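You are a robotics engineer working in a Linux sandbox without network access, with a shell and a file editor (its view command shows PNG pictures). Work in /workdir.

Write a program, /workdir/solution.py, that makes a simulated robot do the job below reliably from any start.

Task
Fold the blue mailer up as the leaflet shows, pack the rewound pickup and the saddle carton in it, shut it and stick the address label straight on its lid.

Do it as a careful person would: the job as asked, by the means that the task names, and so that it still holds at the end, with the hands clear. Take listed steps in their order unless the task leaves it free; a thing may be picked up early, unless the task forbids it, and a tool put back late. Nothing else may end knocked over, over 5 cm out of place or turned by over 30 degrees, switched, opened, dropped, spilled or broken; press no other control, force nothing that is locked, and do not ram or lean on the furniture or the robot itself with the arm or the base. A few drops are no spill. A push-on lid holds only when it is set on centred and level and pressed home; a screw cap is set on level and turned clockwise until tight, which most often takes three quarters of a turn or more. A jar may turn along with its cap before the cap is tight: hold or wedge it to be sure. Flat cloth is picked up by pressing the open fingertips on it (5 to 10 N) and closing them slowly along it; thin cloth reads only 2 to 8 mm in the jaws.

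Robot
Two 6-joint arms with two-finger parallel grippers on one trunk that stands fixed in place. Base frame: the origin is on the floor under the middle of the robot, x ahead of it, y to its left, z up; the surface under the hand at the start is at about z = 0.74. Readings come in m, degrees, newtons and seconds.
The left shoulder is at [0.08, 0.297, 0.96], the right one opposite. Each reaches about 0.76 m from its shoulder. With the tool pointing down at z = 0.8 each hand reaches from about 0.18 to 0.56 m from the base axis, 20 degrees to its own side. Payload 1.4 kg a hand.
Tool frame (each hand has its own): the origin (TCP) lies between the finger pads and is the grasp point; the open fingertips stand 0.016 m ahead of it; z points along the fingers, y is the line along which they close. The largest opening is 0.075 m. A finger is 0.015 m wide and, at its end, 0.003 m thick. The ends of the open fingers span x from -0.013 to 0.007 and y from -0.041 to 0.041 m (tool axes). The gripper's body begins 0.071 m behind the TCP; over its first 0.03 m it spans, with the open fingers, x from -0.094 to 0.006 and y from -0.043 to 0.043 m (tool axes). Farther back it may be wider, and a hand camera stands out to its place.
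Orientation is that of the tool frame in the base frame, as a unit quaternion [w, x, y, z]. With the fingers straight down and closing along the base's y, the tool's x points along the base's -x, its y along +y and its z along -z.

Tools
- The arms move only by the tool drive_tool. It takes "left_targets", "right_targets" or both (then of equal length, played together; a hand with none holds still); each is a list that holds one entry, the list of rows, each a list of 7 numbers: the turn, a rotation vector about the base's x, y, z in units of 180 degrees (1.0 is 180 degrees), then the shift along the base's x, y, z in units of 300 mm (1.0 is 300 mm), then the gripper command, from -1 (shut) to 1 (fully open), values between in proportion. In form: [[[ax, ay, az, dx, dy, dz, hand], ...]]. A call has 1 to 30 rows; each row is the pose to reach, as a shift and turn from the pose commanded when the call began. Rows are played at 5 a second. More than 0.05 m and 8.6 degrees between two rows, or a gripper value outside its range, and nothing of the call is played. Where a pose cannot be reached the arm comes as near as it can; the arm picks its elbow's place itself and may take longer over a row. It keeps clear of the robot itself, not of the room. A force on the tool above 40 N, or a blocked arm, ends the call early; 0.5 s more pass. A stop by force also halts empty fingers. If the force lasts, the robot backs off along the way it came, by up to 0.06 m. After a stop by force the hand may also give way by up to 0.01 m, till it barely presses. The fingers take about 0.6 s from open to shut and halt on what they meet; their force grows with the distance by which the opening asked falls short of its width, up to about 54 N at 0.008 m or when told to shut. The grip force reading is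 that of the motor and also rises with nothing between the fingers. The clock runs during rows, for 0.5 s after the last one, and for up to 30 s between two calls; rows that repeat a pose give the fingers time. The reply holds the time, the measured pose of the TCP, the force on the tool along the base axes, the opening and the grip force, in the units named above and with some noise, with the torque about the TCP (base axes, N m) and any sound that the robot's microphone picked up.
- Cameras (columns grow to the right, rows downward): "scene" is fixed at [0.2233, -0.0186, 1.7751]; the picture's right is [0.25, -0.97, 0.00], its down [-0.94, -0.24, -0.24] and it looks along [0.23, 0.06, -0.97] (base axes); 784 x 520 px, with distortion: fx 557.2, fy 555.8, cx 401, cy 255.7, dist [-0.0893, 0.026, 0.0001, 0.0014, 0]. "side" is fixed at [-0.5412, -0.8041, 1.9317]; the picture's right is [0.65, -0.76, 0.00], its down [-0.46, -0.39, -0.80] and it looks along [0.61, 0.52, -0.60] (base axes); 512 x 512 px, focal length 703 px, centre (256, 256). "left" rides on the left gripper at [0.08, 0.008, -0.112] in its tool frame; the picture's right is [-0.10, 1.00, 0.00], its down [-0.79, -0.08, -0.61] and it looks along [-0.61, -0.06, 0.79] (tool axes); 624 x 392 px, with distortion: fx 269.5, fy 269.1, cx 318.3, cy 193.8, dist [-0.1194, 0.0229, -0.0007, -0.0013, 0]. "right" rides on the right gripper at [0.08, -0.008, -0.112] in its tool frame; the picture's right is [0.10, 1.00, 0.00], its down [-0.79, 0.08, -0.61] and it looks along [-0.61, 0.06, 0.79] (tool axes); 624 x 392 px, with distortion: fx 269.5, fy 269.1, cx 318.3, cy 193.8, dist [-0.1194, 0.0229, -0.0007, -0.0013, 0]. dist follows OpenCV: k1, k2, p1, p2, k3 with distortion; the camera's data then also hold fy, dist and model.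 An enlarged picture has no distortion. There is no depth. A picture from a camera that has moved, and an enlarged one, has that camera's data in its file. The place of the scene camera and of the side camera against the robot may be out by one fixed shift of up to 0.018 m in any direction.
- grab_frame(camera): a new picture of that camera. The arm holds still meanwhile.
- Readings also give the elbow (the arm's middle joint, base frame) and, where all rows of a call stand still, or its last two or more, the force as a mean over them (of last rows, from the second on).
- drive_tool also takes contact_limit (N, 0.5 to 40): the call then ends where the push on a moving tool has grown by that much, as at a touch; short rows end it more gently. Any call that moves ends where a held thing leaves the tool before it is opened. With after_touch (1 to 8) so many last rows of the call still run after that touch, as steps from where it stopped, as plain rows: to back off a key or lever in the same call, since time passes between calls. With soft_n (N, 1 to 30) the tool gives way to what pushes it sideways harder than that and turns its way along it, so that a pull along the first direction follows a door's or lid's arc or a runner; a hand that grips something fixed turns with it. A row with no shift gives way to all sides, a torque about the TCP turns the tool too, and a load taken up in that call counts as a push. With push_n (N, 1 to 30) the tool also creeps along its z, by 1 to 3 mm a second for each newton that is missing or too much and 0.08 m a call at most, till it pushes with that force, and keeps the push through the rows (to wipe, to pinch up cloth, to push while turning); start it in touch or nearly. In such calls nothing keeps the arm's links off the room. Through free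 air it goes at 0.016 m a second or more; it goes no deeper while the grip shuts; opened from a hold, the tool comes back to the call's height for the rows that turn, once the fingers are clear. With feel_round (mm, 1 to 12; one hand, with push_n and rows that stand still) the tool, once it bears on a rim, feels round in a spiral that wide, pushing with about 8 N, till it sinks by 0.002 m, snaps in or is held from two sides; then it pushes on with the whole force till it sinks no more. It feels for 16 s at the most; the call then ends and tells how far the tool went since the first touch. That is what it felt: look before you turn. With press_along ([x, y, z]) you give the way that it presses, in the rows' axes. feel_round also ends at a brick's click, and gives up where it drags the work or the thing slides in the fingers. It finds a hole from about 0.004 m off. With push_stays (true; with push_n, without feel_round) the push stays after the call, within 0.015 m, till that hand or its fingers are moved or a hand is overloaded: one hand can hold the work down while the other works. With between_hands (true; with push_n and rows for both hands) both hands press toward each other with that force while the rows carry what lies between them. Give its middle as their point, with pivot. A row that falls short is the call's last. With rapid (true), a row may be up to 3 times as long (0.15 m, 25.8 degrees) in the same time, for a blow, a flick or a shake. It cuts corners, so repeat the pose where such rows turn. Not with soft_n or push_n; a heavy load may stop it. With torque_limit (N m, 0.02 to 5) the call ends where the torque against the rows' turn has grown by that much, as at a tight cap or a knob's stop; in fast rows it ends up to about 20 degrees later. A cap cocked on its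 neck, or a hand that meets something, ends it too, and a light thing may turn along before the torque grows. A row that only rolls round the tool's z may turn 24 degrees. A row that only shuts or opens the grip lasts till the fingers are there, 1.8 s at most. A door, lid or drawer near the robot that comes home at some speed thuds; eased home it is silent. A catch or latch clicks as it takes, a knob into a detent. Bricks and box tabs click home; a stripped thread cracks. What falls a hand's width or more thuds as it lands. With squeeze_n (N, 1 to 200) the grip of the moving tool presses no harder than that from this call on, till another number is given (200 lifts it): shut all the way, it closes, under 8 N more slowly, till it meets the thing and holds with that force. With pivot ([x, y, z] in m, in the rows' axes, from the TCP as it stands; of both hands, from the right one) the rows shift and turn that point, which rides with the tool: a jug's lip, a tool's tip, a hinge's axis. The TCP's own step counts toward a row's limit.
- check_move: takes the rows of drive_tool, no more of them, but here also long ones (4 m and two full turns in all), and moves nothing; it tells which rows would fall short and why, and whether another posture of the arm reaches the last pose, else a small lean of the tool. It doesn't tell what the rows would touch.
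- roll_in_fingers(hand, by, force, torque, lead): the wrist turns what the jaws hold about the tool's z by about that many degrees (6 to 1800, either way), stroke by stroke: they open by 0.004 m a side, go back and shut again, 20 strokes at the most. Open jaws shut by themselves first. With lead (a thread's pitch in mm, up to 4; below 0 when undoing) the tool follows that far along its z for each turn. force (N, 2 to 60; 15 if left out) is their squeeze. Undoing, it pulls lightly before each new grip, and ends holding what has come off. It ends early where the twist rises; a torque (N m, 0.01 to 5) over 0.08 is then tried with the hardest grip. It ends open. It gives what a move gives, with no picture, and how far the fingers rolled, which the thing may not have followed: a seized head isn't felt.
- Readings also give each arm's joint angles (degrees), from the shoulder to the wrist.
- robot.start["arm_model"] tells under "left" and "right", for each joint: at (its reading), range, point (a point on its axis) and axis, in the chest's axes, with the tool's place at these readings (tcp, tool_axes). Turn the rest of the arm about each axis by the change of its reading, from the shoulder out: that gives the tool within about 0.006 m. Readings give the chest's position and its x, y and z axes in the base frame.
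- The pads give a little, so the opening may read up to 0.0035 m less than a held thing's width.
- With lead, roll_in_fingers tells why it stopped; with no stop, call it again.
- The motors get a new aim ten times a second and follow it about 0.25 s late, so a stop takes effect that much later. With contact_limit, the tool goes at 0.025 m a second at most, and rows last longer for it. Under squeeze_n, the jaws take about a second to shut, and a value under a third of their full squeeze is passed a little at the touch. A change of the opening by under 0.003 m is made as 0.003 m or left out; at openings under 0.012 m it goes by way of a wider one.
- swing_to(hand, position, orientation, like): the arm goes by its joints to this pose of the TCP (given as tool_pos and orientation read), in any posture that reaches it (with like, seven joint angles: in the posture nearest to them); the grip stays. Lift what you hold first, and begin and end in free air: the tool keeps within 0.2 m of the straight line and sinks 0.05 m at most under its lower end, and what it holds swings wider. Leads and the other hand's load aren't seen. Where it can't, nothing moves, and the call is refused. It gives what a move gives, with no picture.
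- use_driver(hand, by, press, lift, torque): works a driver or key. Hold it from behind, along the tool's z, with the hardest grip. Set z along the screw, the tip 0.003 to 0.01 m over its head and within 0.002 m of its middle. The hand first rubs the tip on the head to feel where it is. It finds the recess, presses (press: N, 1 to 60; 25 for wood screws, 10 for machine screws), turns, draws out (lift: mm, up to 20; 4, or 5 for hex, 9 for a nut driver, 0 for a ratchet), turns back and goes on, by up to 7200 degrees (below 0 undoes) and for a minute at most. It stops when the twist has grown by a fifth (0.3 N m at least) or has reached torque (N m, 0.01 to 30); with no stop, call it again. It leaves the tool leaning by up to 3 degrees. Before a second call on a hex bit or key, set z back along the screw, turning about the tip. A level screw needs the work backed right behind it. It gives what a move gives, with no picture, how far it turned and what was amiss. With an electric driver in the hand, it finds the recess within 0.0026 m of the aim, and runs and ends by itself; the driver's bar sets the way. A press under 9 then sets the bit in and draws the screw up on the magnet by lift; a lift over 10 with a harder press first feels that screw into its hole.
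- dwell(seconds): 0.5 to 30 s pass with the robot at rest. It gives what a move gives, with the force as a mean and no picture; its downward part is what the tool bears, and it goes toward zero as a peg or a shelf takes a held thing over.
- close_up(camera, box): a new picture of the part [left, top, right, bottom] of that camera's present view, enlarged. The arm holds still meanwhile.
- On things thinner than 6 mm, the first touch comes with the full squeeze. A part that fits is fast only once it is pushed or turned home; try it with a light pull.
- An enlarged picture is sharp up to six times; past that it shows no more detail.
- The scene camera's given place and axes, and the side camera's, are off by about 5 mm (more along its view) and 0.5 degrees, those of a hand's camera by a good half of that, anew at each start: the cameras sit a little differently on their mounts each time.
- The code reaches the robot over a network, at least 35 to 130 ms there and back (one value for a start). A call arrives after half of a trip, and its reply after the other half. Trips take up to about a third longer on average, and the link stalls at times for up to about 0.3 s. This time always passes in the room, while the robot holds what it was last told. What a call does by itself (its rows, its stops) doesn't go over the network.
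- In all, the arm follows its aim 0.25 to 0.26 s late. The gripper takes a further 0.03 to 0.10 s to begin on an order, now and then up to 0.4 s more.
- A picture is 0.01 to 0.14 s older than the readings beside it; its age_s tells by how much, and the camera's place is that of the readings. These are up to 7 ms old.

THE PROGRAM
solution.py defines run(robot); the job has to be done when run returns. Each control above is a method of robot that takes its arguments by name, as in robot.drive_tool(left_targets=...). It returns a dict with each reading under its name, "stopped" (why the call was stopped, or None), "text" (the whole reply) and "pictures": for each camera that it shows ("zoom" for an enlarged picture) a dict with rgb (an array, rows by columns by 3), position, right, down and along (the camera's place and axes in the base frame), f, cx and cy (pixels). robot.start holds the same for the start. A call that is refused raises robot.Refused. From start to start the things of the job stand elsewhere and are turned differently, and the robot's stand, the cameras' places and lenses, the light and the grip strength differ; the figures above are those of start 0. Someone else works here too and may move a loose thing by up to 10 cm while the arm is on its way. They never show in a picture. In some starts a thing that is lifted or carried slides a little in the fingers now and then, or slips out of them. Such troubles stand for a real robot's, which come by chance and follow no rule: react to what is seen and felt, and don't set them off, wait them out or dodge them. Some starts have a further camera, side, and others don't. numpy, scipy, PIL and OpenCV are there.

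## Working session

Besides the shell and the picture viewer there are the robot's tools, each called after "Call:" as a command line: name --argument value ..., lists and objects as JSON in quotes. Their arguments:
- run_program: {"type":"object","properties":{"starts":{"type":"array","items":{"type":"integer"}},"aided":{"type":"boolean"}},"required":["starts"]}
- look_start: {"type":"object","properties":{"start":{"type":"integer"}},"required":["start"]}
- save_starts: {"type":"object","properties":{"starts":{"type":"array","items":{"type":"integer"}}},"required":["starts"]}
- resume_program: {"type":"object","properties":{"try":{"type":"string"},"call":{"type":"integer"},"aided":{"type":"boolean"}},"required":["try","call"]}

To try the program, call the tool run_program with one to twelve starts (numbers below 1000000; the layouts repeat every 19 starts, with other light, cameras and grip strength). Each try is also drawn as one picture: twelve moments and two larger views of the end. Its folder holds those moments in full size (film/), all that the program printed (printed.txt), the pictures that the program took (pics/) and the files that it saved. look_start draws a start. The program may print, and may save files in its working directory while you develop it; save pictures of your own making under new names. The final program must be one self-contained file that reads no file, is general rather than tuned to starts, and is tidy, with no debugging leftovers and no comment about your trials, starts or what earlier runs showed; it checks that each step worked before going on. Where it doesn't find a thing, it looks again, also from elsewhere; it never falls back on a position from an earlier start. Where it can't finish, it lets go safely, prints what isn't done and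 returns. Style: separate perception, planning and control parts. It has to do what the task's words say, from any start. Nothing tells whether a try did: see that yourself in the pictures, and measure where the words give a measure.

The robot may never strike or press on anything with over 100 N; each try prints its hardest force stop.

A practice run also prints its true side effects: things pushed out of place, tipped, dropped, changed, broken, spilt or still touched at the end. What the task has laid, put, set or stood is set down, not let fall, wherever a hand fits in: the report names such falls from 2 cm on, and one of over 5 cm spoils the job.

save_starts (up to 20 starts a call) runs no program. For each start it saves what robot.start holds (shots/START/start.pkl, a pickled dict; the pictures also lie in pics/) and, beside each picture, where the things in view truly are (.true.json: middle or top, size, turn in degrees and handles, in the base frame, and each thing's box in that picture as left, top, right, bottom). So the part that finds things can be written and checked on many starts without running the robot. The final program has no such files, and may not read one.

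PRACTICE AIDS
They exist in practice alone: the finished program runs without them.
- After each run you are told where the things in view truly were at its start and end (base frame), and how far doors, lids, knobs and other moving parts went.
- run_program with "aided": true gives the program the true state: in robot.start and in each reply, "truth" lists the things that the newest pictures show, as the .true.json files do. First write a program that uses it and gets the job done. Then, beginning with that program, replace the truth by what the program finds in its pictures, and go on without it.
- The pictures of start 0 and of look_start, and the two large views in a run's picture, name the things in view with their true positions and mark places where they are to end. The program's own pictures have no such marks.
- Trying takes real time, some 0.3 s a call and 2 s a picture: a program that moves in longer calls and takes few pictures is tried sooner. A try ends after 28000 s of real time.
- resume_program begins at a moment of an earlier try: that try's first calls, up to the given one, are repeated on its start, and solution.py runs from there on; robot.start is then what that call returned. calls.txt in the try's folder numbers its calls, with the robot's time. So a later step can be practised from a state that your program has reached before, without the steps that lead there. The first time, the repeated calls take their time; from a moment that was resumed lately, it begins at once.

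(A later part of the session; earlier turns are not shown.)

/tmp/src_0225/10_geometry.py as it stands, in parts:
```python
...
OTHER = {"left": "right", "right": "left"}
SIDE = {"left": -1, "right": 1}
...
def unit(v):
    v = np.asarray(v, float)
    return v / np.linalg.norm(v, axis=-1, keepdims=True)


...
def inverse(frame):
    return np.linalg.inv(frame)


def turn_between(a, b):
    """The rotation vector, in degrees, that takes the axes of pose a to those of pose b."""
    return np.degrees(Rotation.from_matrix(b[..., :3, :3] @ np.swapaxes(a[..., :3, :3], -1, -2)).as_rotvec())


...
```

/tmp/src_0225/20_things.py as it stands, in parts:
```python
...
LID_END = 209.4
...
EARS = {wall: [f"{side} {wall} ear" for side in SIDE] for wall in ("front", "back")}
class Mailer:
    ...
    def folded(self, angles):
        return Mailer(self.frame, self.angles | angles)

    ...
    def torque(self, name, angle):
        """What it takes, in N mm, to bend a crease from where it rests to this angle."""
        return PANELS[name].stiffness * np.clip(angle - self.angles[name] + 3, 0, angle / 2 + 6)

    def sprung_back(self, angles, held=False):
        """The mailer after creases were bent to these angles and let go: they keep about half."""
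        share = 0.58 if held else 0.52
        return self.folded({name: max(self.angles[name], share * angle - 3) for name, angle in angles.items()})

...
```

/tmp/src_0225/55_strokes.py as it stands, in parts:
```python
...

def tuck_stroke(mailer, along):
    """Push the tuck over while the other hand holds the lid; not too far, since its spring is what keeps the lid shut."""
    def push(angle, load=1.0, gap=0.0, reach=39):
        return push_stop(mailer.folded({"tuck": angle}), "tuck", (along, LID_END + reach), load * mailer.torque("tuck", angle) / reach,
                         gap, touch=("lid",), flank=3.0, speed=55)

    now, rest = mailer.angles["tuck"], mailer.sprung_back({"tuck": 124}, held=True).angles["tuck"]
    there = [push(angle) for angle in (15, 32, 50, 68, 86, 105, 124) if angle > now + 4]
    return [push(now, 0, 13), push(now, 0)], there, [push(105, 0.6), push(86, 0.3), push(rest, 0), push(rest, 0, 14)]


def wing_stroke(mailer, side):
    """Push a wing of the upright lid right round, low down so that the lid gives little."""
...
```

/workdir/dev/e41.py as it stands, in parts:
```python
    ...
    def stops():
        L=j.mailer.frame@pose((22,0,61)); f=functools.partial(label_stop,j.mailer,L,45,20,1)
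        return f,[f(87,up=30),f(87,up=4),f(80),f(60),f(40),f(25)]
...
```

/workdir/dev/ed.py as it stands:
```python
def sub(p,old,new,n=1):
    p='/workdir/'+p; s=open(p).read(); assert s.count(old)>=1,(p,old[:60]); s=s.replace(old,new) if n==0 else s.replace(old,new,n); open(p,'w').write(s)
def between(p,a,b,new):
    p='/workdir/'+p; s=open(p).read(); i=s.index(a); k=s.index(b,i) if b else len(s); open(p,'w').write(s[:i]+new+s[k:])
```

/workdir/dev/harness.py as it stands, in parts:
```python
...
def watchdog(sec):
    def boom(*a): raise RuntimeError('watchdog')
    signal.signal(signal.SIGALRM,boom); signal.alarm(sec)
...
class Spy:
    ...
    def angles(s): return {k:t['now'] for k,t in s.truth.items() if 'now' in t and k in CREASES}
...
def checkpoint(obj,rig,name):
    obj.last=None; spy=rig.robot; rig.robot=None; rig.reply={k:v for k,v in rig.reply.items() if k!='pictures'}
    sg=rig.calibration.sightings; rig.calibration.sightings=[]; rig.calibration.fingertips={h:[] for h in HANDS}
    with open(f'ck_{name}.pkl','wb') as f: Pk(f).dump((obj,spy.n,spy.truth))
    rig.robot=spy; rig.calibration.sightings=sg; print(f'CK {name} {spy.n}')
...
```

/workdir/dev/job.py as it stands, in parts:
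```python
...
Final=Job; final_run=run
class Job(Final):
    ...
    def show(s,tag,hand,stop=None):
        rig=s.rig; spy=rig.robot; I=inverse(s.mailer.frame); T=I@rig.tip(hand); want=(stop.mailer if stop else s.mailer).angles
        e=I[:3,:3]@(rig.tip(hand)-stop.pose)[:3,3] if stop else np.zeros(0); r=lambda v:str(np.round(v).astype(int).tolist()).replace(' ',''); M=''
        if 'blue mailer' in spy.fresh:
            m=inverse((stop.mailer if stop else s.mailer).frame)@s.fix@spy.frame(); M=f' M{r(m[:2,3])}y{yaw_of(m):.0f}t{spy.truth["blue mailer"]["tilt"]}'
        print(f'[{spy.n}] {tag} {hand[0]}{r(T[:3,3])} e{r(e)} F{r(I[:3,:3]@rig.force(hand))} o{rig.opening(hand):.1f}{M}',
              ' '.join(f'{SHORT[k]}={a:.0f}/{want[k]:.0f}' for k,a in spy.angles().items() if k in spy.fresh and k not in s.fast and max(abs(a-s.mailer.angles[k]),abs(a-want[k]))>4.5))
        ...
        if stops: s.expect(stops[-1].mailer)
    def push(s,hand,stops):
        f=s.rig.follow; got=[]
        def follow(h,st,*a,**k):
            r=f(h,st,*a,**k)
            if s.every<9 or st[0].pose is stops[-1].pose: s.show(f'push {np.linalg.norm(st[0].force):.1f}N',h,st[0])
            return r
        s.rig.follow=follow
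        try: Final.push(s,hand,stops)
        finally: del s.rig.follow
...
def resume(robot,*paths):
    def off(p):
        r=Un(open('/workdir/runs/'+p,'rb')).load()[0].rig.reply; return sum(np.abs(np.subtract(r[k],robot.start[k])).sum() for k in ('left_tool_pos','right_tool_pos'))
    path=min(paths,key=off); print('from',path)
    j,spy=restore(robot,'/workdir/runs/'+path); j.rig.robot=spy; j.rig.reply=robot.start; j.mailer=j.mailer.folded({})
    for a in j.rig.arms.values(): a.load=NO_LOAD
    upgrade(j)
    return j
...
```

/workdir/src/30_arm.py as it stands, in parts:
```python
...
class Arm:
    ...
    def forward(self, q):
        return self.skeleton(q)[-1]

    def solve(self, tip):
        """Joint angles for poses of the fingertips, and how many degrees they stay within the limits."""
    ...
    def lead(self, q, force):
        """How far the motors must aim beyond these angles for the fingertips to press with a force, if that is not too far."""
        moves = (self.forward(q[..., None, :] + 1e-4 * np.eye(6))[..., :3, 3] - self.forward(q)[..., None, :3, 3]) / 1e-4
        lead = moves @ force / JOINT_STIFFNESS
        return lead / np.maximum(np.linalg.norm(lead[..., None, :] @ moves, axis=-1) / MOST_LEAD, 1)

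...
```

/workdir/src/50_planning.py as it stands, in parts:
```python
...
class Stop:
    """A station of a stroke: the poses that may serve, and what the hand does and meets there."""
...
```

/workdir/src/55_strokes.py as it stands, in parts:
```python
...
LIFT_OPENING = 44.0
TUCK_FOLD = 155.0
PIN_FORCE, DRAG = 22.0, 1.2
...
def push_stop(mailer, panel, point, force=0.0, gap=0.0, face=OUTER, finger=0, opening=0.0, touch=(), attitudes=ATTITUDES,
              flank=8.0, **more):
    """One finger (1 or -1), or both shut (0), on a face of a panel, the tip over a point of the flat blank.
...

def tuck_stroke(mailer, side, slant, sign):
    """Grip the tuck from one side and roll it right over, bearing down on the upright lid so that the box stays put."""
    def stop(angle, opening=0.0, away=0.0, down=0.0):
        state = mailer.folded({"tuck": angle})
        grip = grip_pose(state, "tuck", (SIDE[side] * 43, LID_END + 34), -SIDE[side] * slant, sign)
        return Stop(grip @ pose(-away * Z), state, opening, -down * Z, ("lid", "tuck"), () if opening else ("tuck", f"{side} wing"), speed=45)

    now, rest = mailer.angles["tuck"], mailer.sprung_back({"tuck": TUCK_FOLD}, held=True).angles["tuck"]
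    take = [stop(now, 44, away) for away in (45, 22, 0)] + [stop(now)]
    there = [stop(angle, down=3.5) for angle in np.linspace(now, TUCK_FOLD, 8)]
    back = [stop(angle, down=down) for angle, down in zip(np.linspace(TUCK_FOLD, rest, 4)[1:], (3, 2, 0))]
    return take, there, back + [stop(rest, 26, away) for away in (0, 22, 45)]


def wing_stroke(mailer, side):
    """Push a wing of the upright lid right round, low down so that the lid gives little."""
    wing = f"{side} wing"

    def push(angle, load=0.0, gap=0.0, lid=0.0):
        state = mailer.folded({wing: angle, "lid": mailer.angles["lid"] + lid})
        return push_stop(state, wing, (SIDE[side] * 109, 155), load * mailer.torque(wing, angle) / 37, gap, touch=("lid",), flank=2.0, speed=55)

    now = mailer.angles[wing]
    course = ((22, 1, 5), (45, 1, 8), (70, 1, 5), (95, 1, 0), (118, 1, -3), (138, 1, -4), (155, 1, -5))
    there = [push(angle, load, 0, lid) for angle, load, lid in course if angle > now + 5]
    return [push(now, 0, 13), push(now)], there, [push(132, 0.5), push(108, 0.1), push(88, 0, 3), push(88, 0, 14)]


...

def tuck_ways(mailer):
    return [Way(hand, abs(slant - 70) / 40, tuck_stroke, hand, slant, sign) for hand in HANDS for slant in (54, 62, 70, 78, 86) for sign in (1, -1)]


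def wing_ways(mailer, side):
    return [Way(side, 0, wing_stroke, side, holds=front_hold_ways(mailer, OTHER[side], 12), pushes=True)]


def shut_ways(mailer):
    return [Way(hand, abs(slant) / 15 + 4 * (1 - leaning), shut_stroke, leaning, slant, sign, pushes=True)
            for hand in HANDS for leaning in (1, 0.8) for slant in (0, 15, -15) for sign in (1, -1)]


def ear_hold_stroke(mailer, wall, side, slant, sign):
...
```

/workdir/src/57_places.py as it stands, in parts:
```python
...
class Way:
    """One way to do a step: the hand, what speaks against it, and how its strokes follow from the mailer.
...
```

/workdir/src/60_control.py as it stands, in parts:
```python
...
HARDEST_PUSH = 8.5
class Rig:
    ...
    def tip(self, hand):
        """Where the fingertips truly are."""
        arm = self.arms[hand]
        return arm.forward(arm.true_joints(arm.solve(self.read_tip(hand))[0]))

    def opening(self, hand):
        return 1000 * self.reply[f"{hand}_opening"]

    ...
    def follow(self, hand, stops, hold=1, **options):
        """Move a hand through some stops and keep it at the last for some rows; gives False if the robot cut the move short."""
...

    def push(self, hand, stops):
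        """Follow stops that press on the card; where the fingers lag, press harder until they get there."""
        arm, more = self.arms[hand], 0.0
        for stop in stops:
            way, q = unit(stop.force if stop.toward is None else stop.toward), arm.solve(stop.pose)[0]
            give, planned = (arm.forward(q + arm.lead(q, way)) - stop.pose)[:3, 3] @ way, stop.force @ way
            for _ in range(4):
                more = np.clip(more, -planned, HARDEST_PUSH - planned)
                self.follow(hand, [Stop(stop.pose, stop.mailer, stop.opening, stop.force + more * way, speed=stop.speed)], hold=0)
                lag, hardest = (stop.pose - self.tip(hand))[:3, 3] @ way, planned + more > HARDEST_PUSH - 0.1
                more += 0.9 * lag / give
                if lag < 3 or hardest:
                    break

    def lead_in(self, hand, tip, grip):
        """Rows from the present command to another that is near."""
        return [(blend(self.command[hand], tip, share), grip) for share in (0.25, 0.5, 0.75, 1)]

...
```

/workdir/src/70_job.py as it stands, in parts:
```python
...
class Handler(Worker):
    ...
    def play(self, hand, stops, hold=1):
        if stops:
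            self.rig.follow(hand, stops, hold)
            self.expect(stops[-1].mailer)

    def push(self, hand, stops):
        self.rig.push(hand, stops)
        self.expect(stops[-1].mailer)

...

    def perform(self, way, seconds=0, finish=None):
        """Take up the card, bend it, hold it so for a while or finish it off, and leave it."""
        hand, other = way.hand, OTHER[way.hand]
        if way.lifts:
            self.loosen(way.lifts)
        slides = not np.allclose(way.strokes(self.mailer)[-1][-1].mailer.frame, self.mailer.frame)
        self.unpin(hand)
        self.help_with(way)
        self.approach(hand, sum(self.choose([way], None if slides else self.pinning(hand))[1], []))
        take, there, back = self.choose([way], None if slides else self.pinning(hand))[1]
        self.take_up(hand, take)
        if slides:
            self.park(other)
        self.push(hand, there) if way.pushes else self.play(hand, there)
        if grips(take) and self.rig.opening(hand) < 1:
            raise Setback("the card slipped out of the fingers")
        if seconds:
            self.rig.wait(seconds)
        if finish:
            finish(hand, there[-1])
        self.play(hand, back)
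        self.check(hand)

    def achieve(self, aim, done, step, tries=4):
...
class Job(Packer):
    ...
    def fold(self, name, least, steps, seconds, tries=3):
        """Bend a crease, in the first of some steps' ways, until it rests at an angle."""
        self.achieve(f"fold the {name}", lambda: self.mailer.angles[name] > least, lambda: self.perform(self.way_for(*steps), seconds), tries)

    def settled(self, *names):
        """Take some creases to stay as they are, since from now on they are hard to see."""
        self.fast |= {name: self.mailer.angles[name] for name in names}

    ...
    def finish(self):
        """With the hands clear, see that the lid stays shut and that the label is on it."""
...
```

```bash
cd /workdir && cat src/30_arm.py src/45_tracking.py
```

```text
# ======================================================================================
# Model of the arms
# ======================================================================================

FINGER_TIP = 16.0
FULL_OPENING = 75.0
SHOULDER_OUT, UPPER_ARM, FOREARM, WRIST, HAND_LENGTH, HAND_OFFSET = 20.0, 264.0, 252.24, 74.0, 166.3, 44.0
FOREARM_BEND = np.radians(13.76)
REAL_JOINTS = [0, 1, 3, 4, 5, 6]
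JOINT_STIFFNESS = np.array([78e3, 78e3, 78e3, 11e3, 11e3, 11e3])
DOWN = np.diag([-1.0, 1.0, -1.0])
TIP_IN_TOOL = pose((0, 0, FINGER_TIP))
PLATFORM = Block(pose((0, 0, 820)), (306, 900, 66))
MOST_ELBOW = np.radians(156)
MOST_LEAD = 125.0


def spin(axis, angles):
    """Rotation matrices about the x, y or z axis (0, 1 or 2) for an array of angles in radians."""
    i, j = (axis + 1) % 3, (axis + 2) % 3
    matrix = np.zeros(np.shape(angles) + (3, 3))
    matrix[..., axis, axis] = 1
    matrix[..., i, i] = matrix[..., j, j] = np.cos(angles)
    matrix[..., j, i], matrix[..., i, j] = np.sin(angles), -np.sin(angles)
    return matrix


def finger_balls():
    """Spheres (x, y, z, radius) that fill both shut fingers, in the frame between the fingertips."""
    balls = []
    for back, thick, heel in ((1.5, 3, -5.5), (6, 3.6, -9), (12, 4.2, -14), (19, 5, -20), (27, 6.5, -27),
                              (36, 11, -33), (47, 15, -42), (60, 20, -56), (74, 22, -82)):
        for x in np.linspace(heel, 7 - thick / 2, max(2, int((7 - heel) / max(thick, 7)) + 1)):
            balls += [(x, s * (0.045 * back + thick / 2), -back, thick / 2) for s in (-1, 1)]
    return balls


FINGER_BALLS = finger_balls()
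NO_LOAD = np.tile((-44.0, 0, -135), (4, 1))
HAND_BALLS = np.array(FINGER_BALLS
                      + [(x, y, -104, 15) for x in np.linspace(-81, -7, 4) for y in np.linspace(-30, 30, 4)]
                      + [(-44, 0, -z, 32) for z in (135, 160, 181)] + [(-84, 0, -130, 14)]
                      + [(x, 0, -139, 8) for x in (0, 20, 40, 60)] + [(87, 0, -138, 22)] + [(*at, 13) for at in NO_LOAD])
SPREAD = np.sign(HAND_BALLS[:, 1]) * (np.arange(len(HAND_BALLS)) < len(FINGER_BALLS)) / 2
LINKS = ((40, 5), (38, 7), (34, 3), (39, 2), (30, 2))
BALL_RADII = np.concatenate([HAND_BALLS[:, 3]] + [np.full(count, radius) for radius, count in LINKS]).astype(np.float32)
BALL_BACK = np.r_[-HAND_BALLS[:, 2], np.full(len(BALL_RADII) - len(HAND_BALLS), 200)].astype(np.float32)


class Arm:
    """Kinematics of one arm. Poses are those of the point between the fingertips."""

    def __init__(self, name, model, chest):
        self.name = name
        self.mirror = -SIDE[name]
        points = 1000 * (np.array(model["point"]) + chest)
        self.root = np.array([points[0, 0], points[0, 1], points[1, 2]])
        self.limits = np.radians(np.array(model["range"])[REAL_JOINTS])
        self.limits[2, 1] = min(self.limits[2, 1], MOST_ELBOW)
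        self.zero_error = np.zeros(6)
        self.load = NO_LOAD

    def skeleton(self, q):
        """Shoulder, elbow, wrist and hand joints, the wrist's axes and the fingertips' pose."""
        heading = spin(2, -self.mirror * q[..., 0])
        upper = q[..., 1]
        fore = upper + q[..., 2] - FOREARM_BEND
        pitch = upper + q[..., 2] + q[..., 3]
        shoulder = self.root + SHOULDER_OUT * heading[..., 0]
        elbow = shoulder + UPPER_ARM * (heading @ spin(1, upper))[..., 2]
        wrist = elbow + FOREARM * (heading @ spin(1, fore))[..., 2]
        wrist_axes = heading @ spin(1, pitch - np.pi)
        hand = wrist - WRIST * wrist_axes[..., 2]
        axes = wrist_axes @ spin(0, self.mirror * (q[..., 4] - np.pi / 2)) @ spin(2, self.mirror * q[..., 5]) @ DOWN
        tip = pose(hand + axes @ (HAND_OFFSET, 0, HAND_LENGTH + FINGER_TIP), axes)
        return shoulder, elbow, wrist, hand, wrist_axes, tip

    def forward(self, q):
        return self.skeleton(q)[-1]

    def solve(self, tip):
        """Joint angles for poses of the fingertips, and how many degrees they stay within the limits."""
        axes = tip[..., :3, :3]
        hand = tip[..., :3, 3] - axes @ (HAND_OFFSET, 0, HAND_LENGTH + FINGER_TIP) - self.root
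        heading = np.arctan2(hand[..., 1], hand[..., 0])
        local = spin(2, -heading) @ axes @ DOWN
        tilt = np.arctan2(local[..., 0, 2], local[..., 2, 2])
        yaw = np.arcsin(np.clip(-local[..., 1, 2], -1, 1))
        roll = np.arctan2(local[..., 1, 0], local[..., 1, 1])
        out = np.hypot(hand[..., 0], hand[..., 1]) - SHOULDER_OUT + WRIST * np.sin(tilt)
        up = hand[..., 2] + WRIST * np.cos(tilt)
        stretch = (out ** 2 + up ** 2 - UPPER_ARM ** 2 - FOREARM ** 2) / (2 * UPPER_ARM * FOREARM)
        bend = np.arccos(np.clip(stretch, -1, 1))
        upper = np.arctan2(out, up) - np.arctan2(FOREARM * np.sin(bend), UPPER_ARM + FOREARM * np.cos(bend))
        elbow = bend + FOREARM_BEND
        q = np.stack([-self.mirror * heading, upper, elbow, tilt + np.pi - upper - elbow,
                      self.mirror * yaw + np.pi / 2, self.mirror * roll], -1)
        slack = np.degrees(np.minimum(q - self.limits[:, 0], self.limits[:, 1] - q).min(-1))
        slack = np.minimum(slack, np.degrees(np.minimum(bend, np.pi / 2 - np.abs(yaw))) - 12)
        return q, np.where(stretch < 1, slack, -90)

    def sag(self, q):
        """How far each joint gives under the arm's weight beyond what its motor reads."""
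        shoulder, elbow, wrist, hand, axes, tip = self.skeleton(q)
        gripper = tip[..., :3, 3] + tip[..., :3, :3] @ (-42, 0, -116)
        loads = [((shoulder + elbow) / 2, 1.4), ((elbow + wrist) / 2, 1.0), ((wrist + hand) / 2, 0.45),
                 (hand, 0.4), (gripper, 0.7)]

        def moment(joint, axis, carried):
            return sum((np.cross(at - joint, -0.00981 * mass * Z) * axis).sum(-1) for at, mass in carried)

        give = np.zeros(q.shape)
        give[..., 1] = 0.07 * moment(shoulder, axes[..., 1], loads)
        give[..., 3] = 0.6 * moment(wrist, axes[..., 1], loads[2:])
        give[..., 4] = 0.35 * moment(hand, self.mirror * axes[..., 0], loads[4:])
        return np.radians(give)

    def true_joints(self, motor):
        return motor + self.zero_error + self.sag(motor)

    def lead(self, q, force):
        """How far the motors must aim beyond these angles for the fingertips to press with a force, if that is not too far."""
        moves = (self.forward(q[..., None, :] + 1e-4 * np.eye(6))[..., :3, 3] - self.forward(q)[..., None, :3, 3]) / 1e-4
        lead = moves @ force / JOINT_STIFFNESS
        return lead / np.maximum(np.linalg.norm(lead[..., None, :] @ moves, axis=-1) / MOST_LEAD, 1)

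    def aim(self, q, force):
        """The motors' angles that bring the joints to q while the fingertips press with a force."""
        return q - self.zero_error - self.sag(q) + (self.lead(q, force) if force.any() else 0)

    def balls(self, q, opening):
        """Centres of the spheres (BALL_RADII) that fill the fingers, the hand, its load and the arm."""
        shoulder, elbow, wrist, hand, axes, tip = self.skeleton(q)
        local = np.r_[HAND_BALLS[:-len(NO_LOAD), :3], self.load] + np.multiply.outer(opening, SPREAD)[..., None] * Y
        centres = [tip[..., None, :3, 3] + local @ np.swapaxes(tip[..., :3, :3], -1, -2)]
        ahead = axes[..., 0]
        hump = elbow + 58 * np.cross(unit(wrist - elbow), axes[..., 1])
        ends = ((shoulder, elbow), (hump, wrist), (wrist, hand), (hand + 40 * ahead, hand + 68 * ahead),
                (wrist + 30 * ahead, wrist + 60 * ahead))
        for (a, b), (_, count) in zip(ends, LINKS):
            share = np.linspace(0, 1, count)[:, None]
            centres.append(a[..., None, :] * (1 - share) + b[..., None, :] * share)
        return np.concatenate(centres, -2).astype(np.float32)
# ======================================================================================
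# Perception: the mailer as it is being folded
# ======================================================================================

NAMES = list(PANELS)
MOST_AT_REST = {name: 106 if name.endswith(("ear", "inner", "wing", "tuck")) else 92 for name in PANELS}
MARK_PANEL, MARK_POINT, MARK_OUTWARD, MARK_CUT = (np.array(column) for column in zip(
    *((NAMES.index(name), *rest) for name, *rest in outline_marks(4))))
MARK_FLUTED = MARK_CUT & (np.abs(MARK_OUTWARD[:, 1]) > 0.5)


def carries(crease, name):
    """Whether a panel moves when a crease is bent."""
    return name is not None and (name == crease or carries(crease, PANELS[name].parent))


MARK_MOVED_BY = np.array([[carries(crease, name) for crease in NAMES] for name in NAMES])[MARK_PANEL]


def card_depths(mailer, eye, rays, names=PANELS):
    """How far each ray from an eye goes before it meets the card."""
    depths = np.full(len(rays), np.inf)
    for name in names:
        frame = mailer.panel_frames()[name]
        start, ways = (eye - frame[:3, 3]) @ frame[:3, :3], rays @ frame[:3, :3]
        far = (CARD / 2 - start[2]) / (ways[:, 2] + 1e-9)
        inside = ((start[:2] + far[:, None] * ways[:, :2]) @ PANELS[name].normals.T < PANELS[name].limits).all(1)
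        depths = np.where(inside & (far > 0), np.minimum(depths, far), depths)
    return depths


class Edges:
    """The mailer's edges that a camera should see, and the evidence for each to either side of it in the picture."""

    def __init__(self, view, mailer, spheres, reach, chosen=True):
        eye, marks = view.frame[:3, 3], np.flatnonzero(chosen & np.ones(len(MARK_CUT), bool))
        frames = np.array(list(mailer.panel_frames().values()))[MARK_PANEL[marks]]
        middle = (frames[:, :3, :3] @ MARK_POINT[marks, :, None])[..., 0] + frames[:, :3, 3]
        outward, up = (frames[:, :3, :3] @ MARK_OUTWARD[marks, :, None])[..., 0], frames[:, :3, 2]
        facing = np.sign(((eye - middle) * up).sum(1))[:, None] * up
        rim = (unit(eye - middle) * outward).sum(1)
        points = middle + facing * np.where(MARK_CUT[marks] & ~MARK_FLUTED[marks] & (rim > 0), -CARD / 2, CARD / 2)[:, None]
        pixels, normals = edge_normals(view, points, outward - 0.02 * facing, np.cross(outward, up))
        depths, rays = np.linalg.norm(points - eye, axis=1), unit(points - eye)
        seen = view.shows(points, 4) & (rays @ view.frame[:3, 2] > 0.45) & (card_depths(mailer, eye, rays) > depths - 6)
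        seen &= (np.abs((rays * up).sum(1)) > 0.06) & ~hidden_by(spheres, eye, rays, depths)
        bare = np.isinf(card_depths(mailer, eye, view.rays(pixels + 3 * normals)))
        stark = bare | (MARK_FLUTED[marks] & (rim * CARD * view.focal[0] / depths > 2))
        neighbours = np.array([mailer.angles[name] for name in NAMES])[MARK_PANEL[marks]]
        on_own_crease = (MARK_OUTWARD[marks] * np.array([PANELS[name].outward for name in NAMES])[MARK_PANEL[marks]]).sum(1) < -0.9
        seen &= stark | MARK_CUT[marks] | (on_own_crease & (neighbours > 20))
        self.marks, self.points, self.pixels, self.normals, self.stark = (a[seen] for a in (marks, points, pixels, normals, stark))
        self.offsets = np.arange(-int(reach), int(reach) + 0.1, 0.5)
        self.evidence = np.zeros((len(self.marks), len(self.offsets)))
        if len(self.marks):
            places = self.pixels[:, None] + self.normals[:, None] * np.arange(-int(reach) - 1.5, int(reach) + 1.6, 0.5)[:, None]
            blue, shade = sample(view.blue, places), np.log(sample(view.smooth, places)[..., 2])
            (inside, outside), step = (blue[:, :-6], blue[:, 6:]), np.abs(shade[:, :-6] - shade[:, 6:])
            self.evidence = np.nan_to_num((inside > 0.12) * np.where(
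                self.stark[:, None], np.clip((inside - outside) / 0.4 - 0.15, 0, 1.5) * (outside < 0.25),
                np.clip(step / 0.25 - 0.2, 0, 0.6) * (outside > 0.12))) ** 2

    def matches(self, width):
        """For each edge point, the likeliest offset of its picture within a width, and the trust in that."""
        weights = self.evidence * np.exp(-0.5 * (self.offsets / width) ** 2)
        total = weights.sum(1)
        return weights @ self.offsets / (total + 1e-9), total / (total + 0.7)

    def support(self, width):
        """How much speaks for these edges, less what their absence speaks against them."""
        return (self.matches(width)[1] - np.where(self.stark, 0.35, 0.1)).sum()


class Silhouette:
    """Rays through a picture near the mailer, each with what it tells: card (above 0) or none (below 0)."""

    def __init__(self, view, mailer, spheres):
        self.eye, middle = view.frame[:3, 3], mailer.point(0, 40, 30)
        distance = np.linalg.norm(middle - self.eye)
        step = max(int(4 * view.focal[0] / distance), 2)
        rows, columns = np.mgrid[step // 2:view.size[1]:step, step // 2:view.size[0]:step].reshape(2, -1)
        rays, blue = view.rays(np.c_[columns, rows]), view.blue[rows, columns]
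        signs = np.where(blue > 0.2, 1.0, np.where(blue < -0.1, -1.0, 0.0))
        keep = np.flatnonzero((signs != 0) & (np.linalg.norm(np.cross(rays, middle - self.eye), axis=1) < 260))
        keep = keep[(signs[keep] > 0) | ~hidden_by(spheres, self.eye, rays[keep], distance + 60)]
        self.rays, self.signs = rays[keep], 0.1 * signs[keep]

    def covered(self, mailer, names=PANELS):
        return np.isfinite(card_depths(mailer, self.eye, self.rays, names))

    def support(self, mailer):
        return self.signs @ self.covered(mailer)


def track_mailer(view, mailer, spheres, doubts, shift):
    """Fit the mailer's pose, as this camera has it, and its creases to a picture.

    The doubts tell by how many degrees each crease may be off, the shift by how far the whole may be."""
    spread = np.r_[shift, shift, 1.3, 0.6, 0.6, shift / 3, [doubts[name] for name in NAMES]]
    distance = np.linalg.norm(mailer.point(0, 0, 20) - view.frame[:3, 3])
    guess, x = mailer, np.zeros(len(spread))
    for width in np.geomspace(max(1.2 * shift * view.focal[0] / distance, 3), 1.5, 14):
        edges = Edges(view, mailer, spheres, 2.5 * width + 1)
        offsets, trust = edges.matches(width)
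        slopes = np.stack([((view.project(edges.points + way) - edges.pixels) * edges.normals).sum(1) for way in np.eye(3)], 1)
        frames = [guess.frame] * 3 + list(mailer.panel_frames().values())
        hinges = [(np.zeros(3), way) for way in np.eye(3)] + [(panel.hinge, panel.axis) for panel in PANELS.values()]
        turns = np.stack([(np.cross(frame[:3, :3] @ axis, edges.points - apply(frame, hinge)) * slopes).sum(1)
                          for frame, (hinge, axis) in zip(frames, hinges)], 1)
        turns[:, 3:] *= MARK_MOVED_BY[edges.marks]
        jacobian = np.c_[slopes @ guess.frame[:3, :3], np.radians(turns)]
        weighted = jacobian.T * trust / (2 + width) ** 2
        information = weighted @ jacobian + np.diag(spread ** -2.0)
        x += np.linalg.solve(information, weighted @ offsets - x / spread ** 2)
        mailer = Mailer(guess.frame @ small_motion(x), {name: guess.angles[name] + more for name, more in zip(NAMES, x[6:])})
    return Sight(mailer, Edges(view, mailer, spheres, 5), np.sqrt(np.diag(np.linalg.inv(information))), x / spread)


class Sight:
    """The mailer as fitted to a picture, with how well it fits and how sure each crease's angle is."""

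    def __init__(self, mailer, edges, errors, surprise):
        self.mailer, self.doubts = mailer, dict(zip(NAMES, errors[6:]))
        self.score = edges.support(1.5) - np.minimum(surprise ** 2, 9).sum() / 2
        matched = edges.matches(1.5)[1][edges.stark] > 0.3
        self.good = matched.sum() > 30 and matched.mean() > 0.65

    def levelled(self, about):
        """The mailer laid level again, turned about a point, with its creases within what is possible."""
        frame = self.mailer.frame
        axes = turn(Z, yaw_of(frame))
        angles = {name: np.clip(angle, 0, MOST_AT_REST[name]) for name, angle in self.mailer.angles.items()}
        return Mailer(pose(about - axes @ apply(inverse(frame), about), axes), angles)


def scan_crease(view, silhouette, mailer, spheres, name):
    """The angle of one crease that a picture supports best, wherever the crease is believed to be."""
    moved = [panel for panel in PANELS if carries(name, panel)]
    rest, marks = silhouette.covered(mailer, set(PANELS) - set(moved)), MARK_MOVED_BY[:, NAMES.index(name)]

    def support(angle):
        state = mailer.folded({name: angle})
        return (Edges(view, state, spheres, 7, marks).support(2.5) + silhouette.signs @ (rest | silhouette.covered(state, moved))
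                - abs(angle - mailer.angles[name]) / 20)

    return max(range(0, MOST_AT_REST[name] + 1, 4), key=support)


def see_mailer(view, mailer, spheres, doubts):
    """The best fit from several first guesses; creases that are much in doubt are searched all round."""
    def score(sight):
        return sight.score + silhouette.support(sight.mailer)

    silhouette = Silhouette(view, mailer, spheres)
    guesses = [mailer] + [mailer.folded({"lid": lid}) for lid in (40, 75, 90) if doubts["lid"] > 9 and mailer.angles["lid"] > 20]
    sight = max((track_mailer(view, guess, spheres, doubts, shift) for guess in guesses for shift in (4, 10)), key=score)
    if not sight.good:
        sight = max(sight, *(track_mailer(view, guess.moved(guess.frame @ flat_pose(*step, 0)), spheres, doubts, 12)
                             for guess in guesses[:2] for step in itertools.product((-22, 0, 22), (-22, 0, 22), (-7, 7))), key=score)
    for name in [name for name in CREASES if doubts[name] > 9]:
        angle = scan_crease(view, silhouette, sight.mailer, spheres, name)
        if abs(angle - sight.mailer.angles[name]) > 8:
            other = track_mailer(view, sight.mailer.folded({name: angle}), spheres, doubts, 4)
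            sight = other if score(other) > score(sight) + 3 else sight
    return sight
```

```bash
cd /workdir && for s in 1 7 3 12; do echo "#### $s"; sed -n '/===== fold_flaps/,$p' runs/084_start$s/log.txt | cut -c1-170 | head -34; done
```

```text
#### 1
===== fold_flaps
cost 4.6
WAY left edge_hold_stroke['lid',3,(-59,155),70,52,1,3] (401,35,-89) 52@179c1
[323] seen l d[1,1,-2]y0 
[324] 4/4 l[-60,49,106] e[-1,2,2] F[-1,2,1] o2.4 M[-1,2]y-0t0 
[325] 1/1 l[-61,49,106] e[-2,2,1] F[1,0,4] o2.4 M[-1,2]y-0t0 
WAY right tuck_stroke[10] (401,34,-88) 24@-0c48 12@-0c46
[327] seen r d[-1,1,0]y0 
[328] 2/2 r[11,53,196] e[1,2,-2] F[-2,4,1] o0.0 M[0,1]y-0t0 
[341] 4/4 r[10,12,188] e[0,0,2] F[2,-2,-1] o0.0 M[1,1]y1t0 tuck=72/69
[342] seen r d[2,2,1]y0 tuck=73
CK 342 342
cost 8.3
l ['left'] 13 1.1
WAY right edge_hold_stroke['front',89,(30,-93),42,0,-1,12] (404,32,-88) 1@-90c0
[345] seen r d[-1,2,1]y-1 tuck=73
[346] 4/4 r[29,-52,44] e[-1,0,1] F[1,-1,1] o2.5 M[1,1]y-0t0 
[347] 1/1 r[29,-53,43] e[-1,-1,0] F[-1,2,13] o2.5 M[1,1]y-0t0 
WAY left wing_stroke['left'] (406,33,-89) 48@165c7 60@170c9
[349] seen l d[4,-3,-2]y-1 tuck=72
[350] 2/2 l[-111,53,102] e[-2,-1,-3] F[0,3,-1] o0.0 M[-1,2]y0t0 
[360] 4/4 l[-91,13,106] e[0,-1,2] F[2,-2,0] o0.0 M[-1,2]y0t0 lw=89/88
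[361] seen l d[-2,3,0]y0 tuck=74 lw=88
CK 361 361
cost 2.7
WAY left edge_hold_stroke['front',89,(-30,-93),42,0,1,12] (407,31,-90) 1@-90c-180
[366] seen l d[-1,2,2]y1 tuck=72 lw=88
[367] 4/4 l[-30,-53,44] e[0,-1,1] F[0,0,0] o2.5 M[1,1]y-1t0 
[368] 1/1 l[-30,-54,43] e[0,-2,0] F[-1,-1,13] o2.5 M[1,1]y-1t0 
WAY right wing_stroke['right'] (409,32,-88) 48@15c-124 48@-0c-124 60@-10c-119 60@-20c-123
[370] seen r d[-1,-3,-1]y0 tuck=72 lw=88
[371] 2/2 r[111,57,103] e[1,2,-2] F[0,4,0] o0.0 M[1,2]y0t0 
[381] 4/4 r[91,14,102] e[-1,0,-2] F[-1,2,-1] o0.0 M[1,2]y0t0 rw=89/88
[382] seen r d[2,1,-3]y-1 tuck=75 lw=89 rw=89
#### 7
===== fold_flaps
cost 4.5
WAY right edge_hold_stroke['lid',0,(59,155),70,-52,-1,3] (365,132,-69) 52@-1c-179
[297] seen r d[1,4,0]y0 
[298] 4/4 r[60,51,110] e[1,1,6] F[1,0,1] o2.2 M[0,4]y0t0 
[299] 1/1 r[60,51,109] e[1,1,4] F[1,1,5] o2.2 M[0,4]y-1t0 
WAY left tuck_stroke[-10] (369,132,-69) 12@180c-134
[301] seen l d[4,4,0]y-1 
[302] 2/2 l[-11,54,197] e[-1,1,-1] F[1,3,2] o0.0 M[-2,0]y0t0 
[316] 4/4 l[-11,33,185] e[-1,17,-4] F[-1,2,-3] o0.0 M[-7,-12]y4t0 tuck=9/69
[317] UNSEEN l d[0,0,0]y-0 tuck=69?12!9
[318] seen s d[-9,-15,2]y4 tuck=106?11!9
CK 318 318
cost 2.6
WAY right edge_hold_stroke['front',89,(30,-93),42,38,-1,12] (356,134,-66) 38@-1c1
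[322] seen r d[2,-3,-5]y1 tuck=4
[323] 4/4 r[31,-53,45] e[1,-1,2] F[1,1,1] o2.5 M[1,0]y-0t0 
[324] 1/1 r[32,-54,41] e[2,-2,-1] F[0,1,12] o2.5 M[1,1]y-0t0 
WAY left wing_stroke['left'] (355,130,-65) 36@150c-21 36@170c-25 48@180c-32 36@170c-25
[326] seen l d[1,-1,2]y-1 tuck=4
[327] 2/2 l[-111,54,104] e[-2,1,-1] F[-1,1,0] o0.0 M[0,1]y0t0 
[338] 4/4 l[-93,12,103] e[1,-1,0] F[0,-1,-1] o0.0 M[0,1]y-1t0 lw=88/88
[339] seen l d[-1,4,1]y0 tuck=4 lw=86
CK 339 339
cost 2.4
WAY left edge_hold_stroke['front',89,(-30,-93),42,0,1,12] (358,131,-65) 1@-90c180
[343] seen l d[1,0,0]y0 tuck=4 lw=87
[344] 4/4 l[-28,-51,44] e[2,1,1] F[1,1,1] o2.5 M[0,0]y-0t0 
[345] 1/1 l[-28,-53,44] e[2,0,1] F[0,0,12] o2.5 M[0,0]y-0t0 
WAY right wing_stroke['right'] (358,130,-65) 60@-10c-119 60@-20c-123 72@-30c-125 60@-30c-128
[347] seen r d[-1,-1,-1]y-0 tuck=4 lw=87
[348] 2/2 r[110,55,103] e[1,0,-2] F[0,1,-1] o0.0 M[0,1]y-0t0 
[359] 4/4 r[91,13,108] e[-1,0,4] F[0,-3,0] o0.0 M[0,1]y-0t0 rw=85/88
[360] seen r d[2,2,0]y1 tuck=4 lw=89 rw=83
#### 3
===== fold_flaps
cost inf
l [-10] 13 0.5
WAY left strokes[] (443,-34,-49)->(360,-60,-80) 22@-178c180 22@175c172 22@167c164 22@151c149
[318] seen l d[0,-2,2]y0 
[319] 4/4 l[-32,-51,42] e[-2,1,-1] F[-1,0,1] o2.5 M[-1,3]y1t0 
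[320] 5/5 l[-82,-100,43] e[5,6,2] F[3,0,2] o2.5 M[1,13]y2t2 
[321] 4/4 l[-47,-52,79] e[-1,0,-3] F[-3,-1,0] o43.9 M[1,12]y2t0 
[322] seen l d[0,14,0]y3 
CK 322 322
WAY left edge_hold_stroke['lid',0,(-59,155),70,74,-1,3] (374,-58,-77) 74@-180c177
[324] seen l d[0,0,0]y-2 
[325] 4/4 l[-62,49,105] e[-3,-1,0] F[-1,-2,2] o2.2 M[0,0]y1t0 
[326] 1/1 l[-63,49,104] e[-4,-1,-1] F[-1,0,4] o2.2 M[0,0]y1t0 
WAY right tuck_stroke[10] (374,-58,-79) 12@-45c-91
[328] seen r d[-1,0,1]y-0 
[329] 2/2 r[12,54,197] e[2,1,-2] F[-2,4,1] o0.0 M[1,0]y0t0 
[345] 4/4 r[13,25,187] e[3,11,-1] F[2,0,-3] o0.0 M[2,-23]y-6t0 tuck=7/69
[346] UNSEEN r d[0,0,0]y-0 tuck=69?12!7
[347] seen s d[2,-28,-1]y-5 tuck=70!7
CK 347 347
cost 2.3
WAY right edge_hold_stroke['front',89,(30,-93),42,22,-1,12] (346,-64,-84) 22@-2c0
[350] UNSEEN r d[0,0,0]y-0 lid=0!11 tuck=70!2
[351] UNSEEN s d[0,0,0]y-0 lid=0!10 tuck=70!2
Trying again to fold the left wing: the mailer is not as expected.
[357] UNSEEN s d[0,0,0]y-0 lid=0!6 tuck=70!2
[357] seen s d[-2,18,1]y1 lid=5 tuck=70!2
cost inf
l ['left'] 13 1.0
Trying again to fold the left wing: no place for the mailer where the card can be reached.
[359] seen s d[0,1,0]y0 lid=5 tuck=71!2
cost inf
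l ['left'] 13 1.0
#### 12
===== fold_flaps
cost 3.2
WAY left edge_hold_stroke['lid',0,(-59,155),70,52,1,3] (380,80,-78) 52@-179c-1
[380] seen l d[-1,-7,0]y0 
[381] 4/4 l[-66,42,100] e[-7,-8,-5] F[-1,0,1] o2.2 M[-2,-8]y1t0 
[382] 1/1 l[-67,42,99] e[-8,-8,-6] F[0,2,4] o2.2 M[-2,-8]y1t0 
WAY right tuck_stroke[10] (372,80,-78) 24@-30c-155 12@-45c-157
[384] seen r d[-5,-8,2]y-1 
[385] 2/2 r[12,55,194] e[2,0,-5] F[-1,4,1] o0.0 M[1,0]y0t0 
[401] 4/4 r[16,25,185] e[6,9,-3] F[1,0,0] o0.0 M[1,-13]y-5t0 tuck=17/69
[402] seen r d[-1,-15,0]y-4 tuck=43!17
CK 402 402
cost 2.7
WAY left edge_hold_stroke['lid',1,(-59,155),70,52,1,3] (349,82,-83) 52@-178c-3
[405] seen l d[3,1,-2]y-0 lid=4 tuck=43!16
[406] 4/4 l[-67,41,101] e[-8,-8,-3] F[0,0,1] o2.2 M[-1,-6]y1t0 tuck=14/43
[407] 1/1 l[-67,41,101] e[-8,-8,-4] F[0,-1,5] o2.2 M[-1,-7]y0t0 tuck=14/43
WAY right tuck_stroke[10] (350,79,-84) 12@-45c-135
[409] seen r d[-3,-5,2]y-2 tuck=37!14 rw=5!0
[410] 2/2 r[12,35,193] e[2,6,-1] F[2,-1,-1] o0.0 M[1,-2]y-0t0 rw=0/5 tuck=17/37
[422] 4/4 r[15,24,185] e[5,6,-4] F[1,0,-1] o0.0 M[2,-15]y-5t0 rw=0/5 tuck=16/69
[423] seen r d[1,-15,1]y-5 tuck=74!16 rw=6!0
CK 423 423
cost 2.5
WAY right edge_hold_stroke['front',89,(30,-93),42,0,-1,12] (330,79,-90) 1@-90c0
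[426] UNSEEN r d[0,0,0]y0 lid=0!69 tuck=74!10 lw=0!-13 rw=6!-15
[427] UNSEEN s d[0,0,0]y0 lid=0!69 tuck=74!10 lw=0!-12 rw=6!-13
Trying again to fold the left wing: the mailer is not as expected.
  !![428] None ['left hand out of reach, approached as far as the arm can: row 10 (row 10: joint 4 at its end (1 is at the shoulder); short by 0.01 m and 0.0 degrees)']
[434] seen s d[14,-18,-2]y4 lid=15!41 tuck=74!11 rw=6
cost inf
l ['left'] 13 1.3
Trying again to fold the left wing: no place for the mailer where the card can be reached.
[436] seen s d[0,0,0]y-0 lid=15!41 tuck=74!11 rw=6
```

View /workdir/start0/pics/000_side.png

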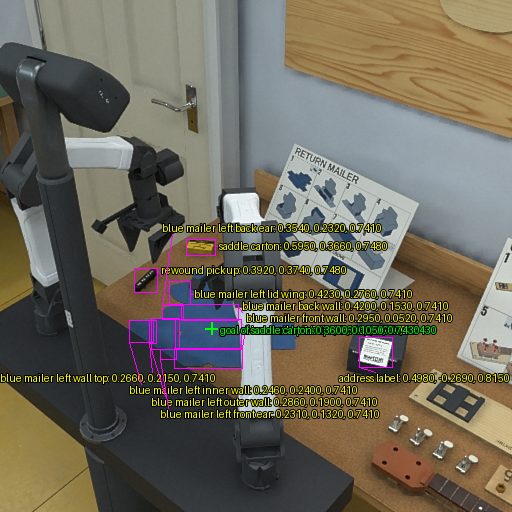

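```bash
cd /workdir && cp -r src /tmp/src_0305 && python3 - <<'EOF'
import sys; sys.path.insert(0,'dev')
from ed import *
between('src/55_strokes.py','def tuck_stroke(','def wing_stroke(','''def tuck_stroke(mailer, along):
    """Push the tuck right over while the other hand holds the lid."""
    def push(angle, load=1.0, gap=0.0, reach=40):
        return push_stop(mailer.folded({"tuck": angle}), "tuck", (along, LID_END + reach), load * mailer.torque("tuck", angle) / reach,
                         gap, touch=("lid",), flank=3.0, speed=55)

    now, rest = mailer.angles["tuck"], mailer.sprung_back({"tuck": TUCK_FOLD}, held=True).angles["tuck"]
    there = [push(angle) for angle in np.linspace(12, TUCK_FOLD, 10) if angle > now + 4]
    return [push(now, 0, 13), push(now, 0)], there, [push(130, 0.6), push(108, 0.3), push(rest, 0), push(rest, 0, 14)]


''')
between('src/55_strokes.py','def tuck_ways(','def wing_ways(','''def tuck_ways(mailer):
    return [Way(hand, along / 60, tuck_stroke, SIDE[hand] * along, holds=lid_hold_ways(mailer, OTHER[hand]), pushes=True)
            for hand in HANDS for along in (-10, 10, 35)]


def lid_hold_ways(mailer, hand):
    """The lid is gripped across a flat wing, the fingers slanting so that their heel stays clear of the tuck."""
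    s = SIDE[hand]
    return [Way(hand, abs(slant - 56) / 40, edge_hold_stroke, "lid", max(mailer.angles["lid"], 0), (s * 59, 155), 70, -s * slant, sign, 5)
            for slant, sign in ((40, -s), (52, -s), (64, -s), (74, s), (82, s))]


''')
sub('src/55_strokes.py','TUCK_FOLD = 155.0','TUCK_FOLD = 152.0')
between('src/60_control.py','    def push(self','    def lead_in(','''    def push(self, hand, stops, holding=None):
        """Follow stops that press on the card; where the fingers lag, press harder until they get there.

        If the other hand holds the card at a stop, it takes up the push, and the stops go along as far as it gives."""
        def given(stop):
            return self.tip(other) @ inverse(held) @ stop.pose if holding else stop.pose

        arm, other, more = self.arms[hand], OTHER[hand], 0.0
        held = self.tip(other)
        for stop in stops:
            way, q = unit(stop.force if stop.toward is None else stop.toward), arm.solve(stop.pose)[0]
            give, planned = (arm.forward(q + arm.lead(q, way)) - stop.pose)[:3, 3] @ way, stop.force @ way
            for _ in range(4):
                more = np.clip(more, -planned, HARDEST_PUSH - planned)
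                if holding:
                    self.follow(other, [Stop(holding.pose, stop.mailer, 0, holding.force - stop.force * (1, 1, 0), speed=150)], hold=0)
                self.follow(hand, [Stop(given(stop), stop.mailer, stop.opening, stop.force + more * way, speed=stop.speed)], hold=0)
                lag, hardest = (given(stop) - self.tip(hand))[:3, 3] @ way, planned + more > HARDEST_PUSH - 0.1
                more += 0.9 * lag / give
                if lag < 3 or hardest:
                    break

''')
EOF
cat dev/harness.py; cat dev/mk.sh dev/r.py
```

```text
# ---------------- dev harness
import signal, pickle, os, time, json
np.set_printoptions(precision=1, suppress=True, linewidth=200)
def watchdog(sec):
    def boom(*a): raise RuntimeError('watchdog')
    signal.signal(signal.SIGALRM,boom); signal.alarm(sec)
SHORT={n:''.join(w[0] for w in n.split()) if ' ' in n else n for n in PANELS}
def truth_name(n):
    return n.replace('blue mailer ','').replace('wall top','top').replace(' wall','').replace('lid wing','wing').replace(' flap','')
class Spy:
    def __init__(s,robot):
        s.robot=robot; s.start=robot.start; s.n=0; s.truth={}; s.fresh=set(); s.take(robot.start); s.Refused=getattr(robot,'Refused',Exception); s.hist=[]
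    def take(s,r):
        if 'truth' in r:
            s.fresh=set()
            for t in r['truth']: s.truth[truth_name(t['name'])]=t; s.fresh.add(truth_name(t['name']))
    def __getattr__(s,k):
        f=getattr(s.robot,k)
        def call(**kw):
            r=f(**kw); s.n+=1; s.take(r)
            if k!='check_move':
                extra=[l for l in r['text'].split('\n') if not l.startswith(('time','left_','right_','chest','left joints','right joints','taken','stops so far')) and 'f, cx' not in l]
                if r['stopped'] or extra: print(f'  !![{s.n}]',r['stopped'],[e[:170] for e in extra])
            return r
        return call
    def frame(s):
        t=s.truth['blue mailer']; return flat_pose(t['centre'][0]*1000,t['centre'][1]*1000,t['yaw'],TABLE)@pose((0,-51.5*(1-cos(t.get('tilt',0))),0))
    def angles(s): return {k:t['now'] for k,t in s.truth.items() if 'now' in t and k in CREASES}
def rep(rig,M,tag=''):
    s=rig.robot; I=inverse(M); o=f'[{s.n}] {tag:9s}'
    for h in HANDS:
        t=rig.tip(h)
        if t[2,3]<880: o+=f' {h[0]}{np.round((I@t)[:3,3]).astype(int)}e{I[:3,:3]@(t-rig.aim(h))[:3,3]}F{I[:3,:3]@rig.force(h)}'.replace('  ',' ')
    if 'blue mailer' in s.truth:
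        m=s.truth['blue mailer']; o+=f' M{np.round(apply(I,np.array(m["centre"])*1000)).astype(int)}y{wrap(m["yaw"]-yaw_of(M)):.0f}t{m["tilt"]}'
    print(o,' '.join(f'{SHORT[k]}{"=" if k in s.fresh else "~"}{a:.0f}' for k,a in s.angles().items() if abs(a)>0.9))
def save(view,name): cv2.imwrite(name+'.jpg',view.rgb[:,:,::-1])
def checkpoint(obj,rig,name):
    obj.last=None; spy=rig.robot; rig.robot=None; rig.reply={k:v for k,v in rig.reply.items() if k!='pictures'}
    sg=rig.calibration.sightings; rig.calibration.sightings=[]; rig.calibration.fingertips={h:[] for h in HANDS}
    with open(f'ck_{name}.pkl','wb') as f: Pk(f).dump((obj,spy.n,spy.truth))
    rig.robot=spy; rig.calibration.sightings=sg; print(f'CK {name} {spy.n}')
class Pk(pickle.Pickler):
    def persistent_id(s,o):
        if isinstance(o,type) and globals().get(o.__name__) is o and o.__module__ not in ('builtins',) and not o.__module__.startswith(('scipy','numpy')): return o.__name__
    def reducer_override(s,o):
        c=type(o)
        if globals().get(c.__name__) is c and not c.__module__.startswith(('scipy','numpy','builtins')):
            import copyreg; return copyreg._reconstructor,(c,object,None),o.__dict__
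        return NotImplemented
class Un(pickle.Unpickler):
    def persistent_load(s,n): return globals()[n]
def restore(robot,path):
    obj,n,truth=Un(open(path,'rb')).load(); spy=Spy(robot); spy.n=n; spy.truth=truth|spy.truth; return obj,spy
def tool(M,p,lean,cam):
    z=-unit(lean); x=np.asarray(cam,float); x=unit(x-z*(x@z))
    return M@pose(p,np.c_[x,np.cross(z,x),z])
#!/bin/bash
cd /workdir; cat src/*.py dev/harness.py dev/job.py "$@" > solution.py; python3 -m py_compile solution.py; date +%T
def run(robot):
    watchdog(2400); j=resume(robot,'079_start3/ck_93.pkl'); do(j,'raise_walls')
```

```bash
cd /workdir && python3 - <<'EOF'
import sys; sys.path.insert(0,'dev')
from ed import *
sub('src/70_job.py','''    def push(self, hand, stops):
        self.rig.push(hand, stops)
''','''    def push(self, hand, stops, holding):
        self.rig.push(hand, stops, holding)
''')
sub('src/70_job.py','''        self.push(hand, there) if way.pushes else self.play(hand, there)
''','''        holding = self.pins[other][0] if way.pushes and way.holds else None
        self.push(hand, there, holding) if way.pushes else self.play(hand, there)
''')
sub('src/70_job.py','''            finish(hand, there[-1])
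''','''            finish(hand, there[-1])
        if holding:
            self.rig.follow(other, [holding], hold=0)
''')
between('dev/job.py','    def push(s,hand,stops):','    def perform(','''    def push(s,hand,stops,holding):
        f=s.rig.follow; o=OTHER[hand]; held=s.rig.tip(o)
        def follow(h,st,*a,**k):
            r=f(h,st,*a,**k)
            if h==hand and (getattr(s,'loud',0) or st[0].mailer is stops[-1].mailer):
                I=inverse(s.mailer.frame); d=s.rig.tip(o); x=''
                if holding: x=f' H{np.round(I[:3,:3]@(d-held)[:3,3]).astype(int).tolist()}r{np.round(I[:3,:3]@turn_between(held,d)).astype(int).tolist()}o{s.rig.opening(o):.1f}'.replace(', ',',')
                s.show(f'push {np.linalg.norm(st[0].force):.1f}N{x}',h,st[0])
            return r
        s.rig.follow=follow
        try: Final.push(s,hand,stops,holding)
        finally: del s.rig.follow
''')
EOF
cat > dev/r.py <<'EOF'
def run(robot):
    watchdog(1500); j=resume(robot,*[f'084_start{s}/ck_pack.pkl' for s in (1,7,3,12)]); j.loud=1; j.settled(*EARS["front"], *EARS["back"])
    j.fold("tuck", 72, (tuck_ways,), 6, 1); checkpoint(j,j.rig,'tuck')
EOF
dev/mk.sh dev/r.py
```

```text
02:58:44
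```

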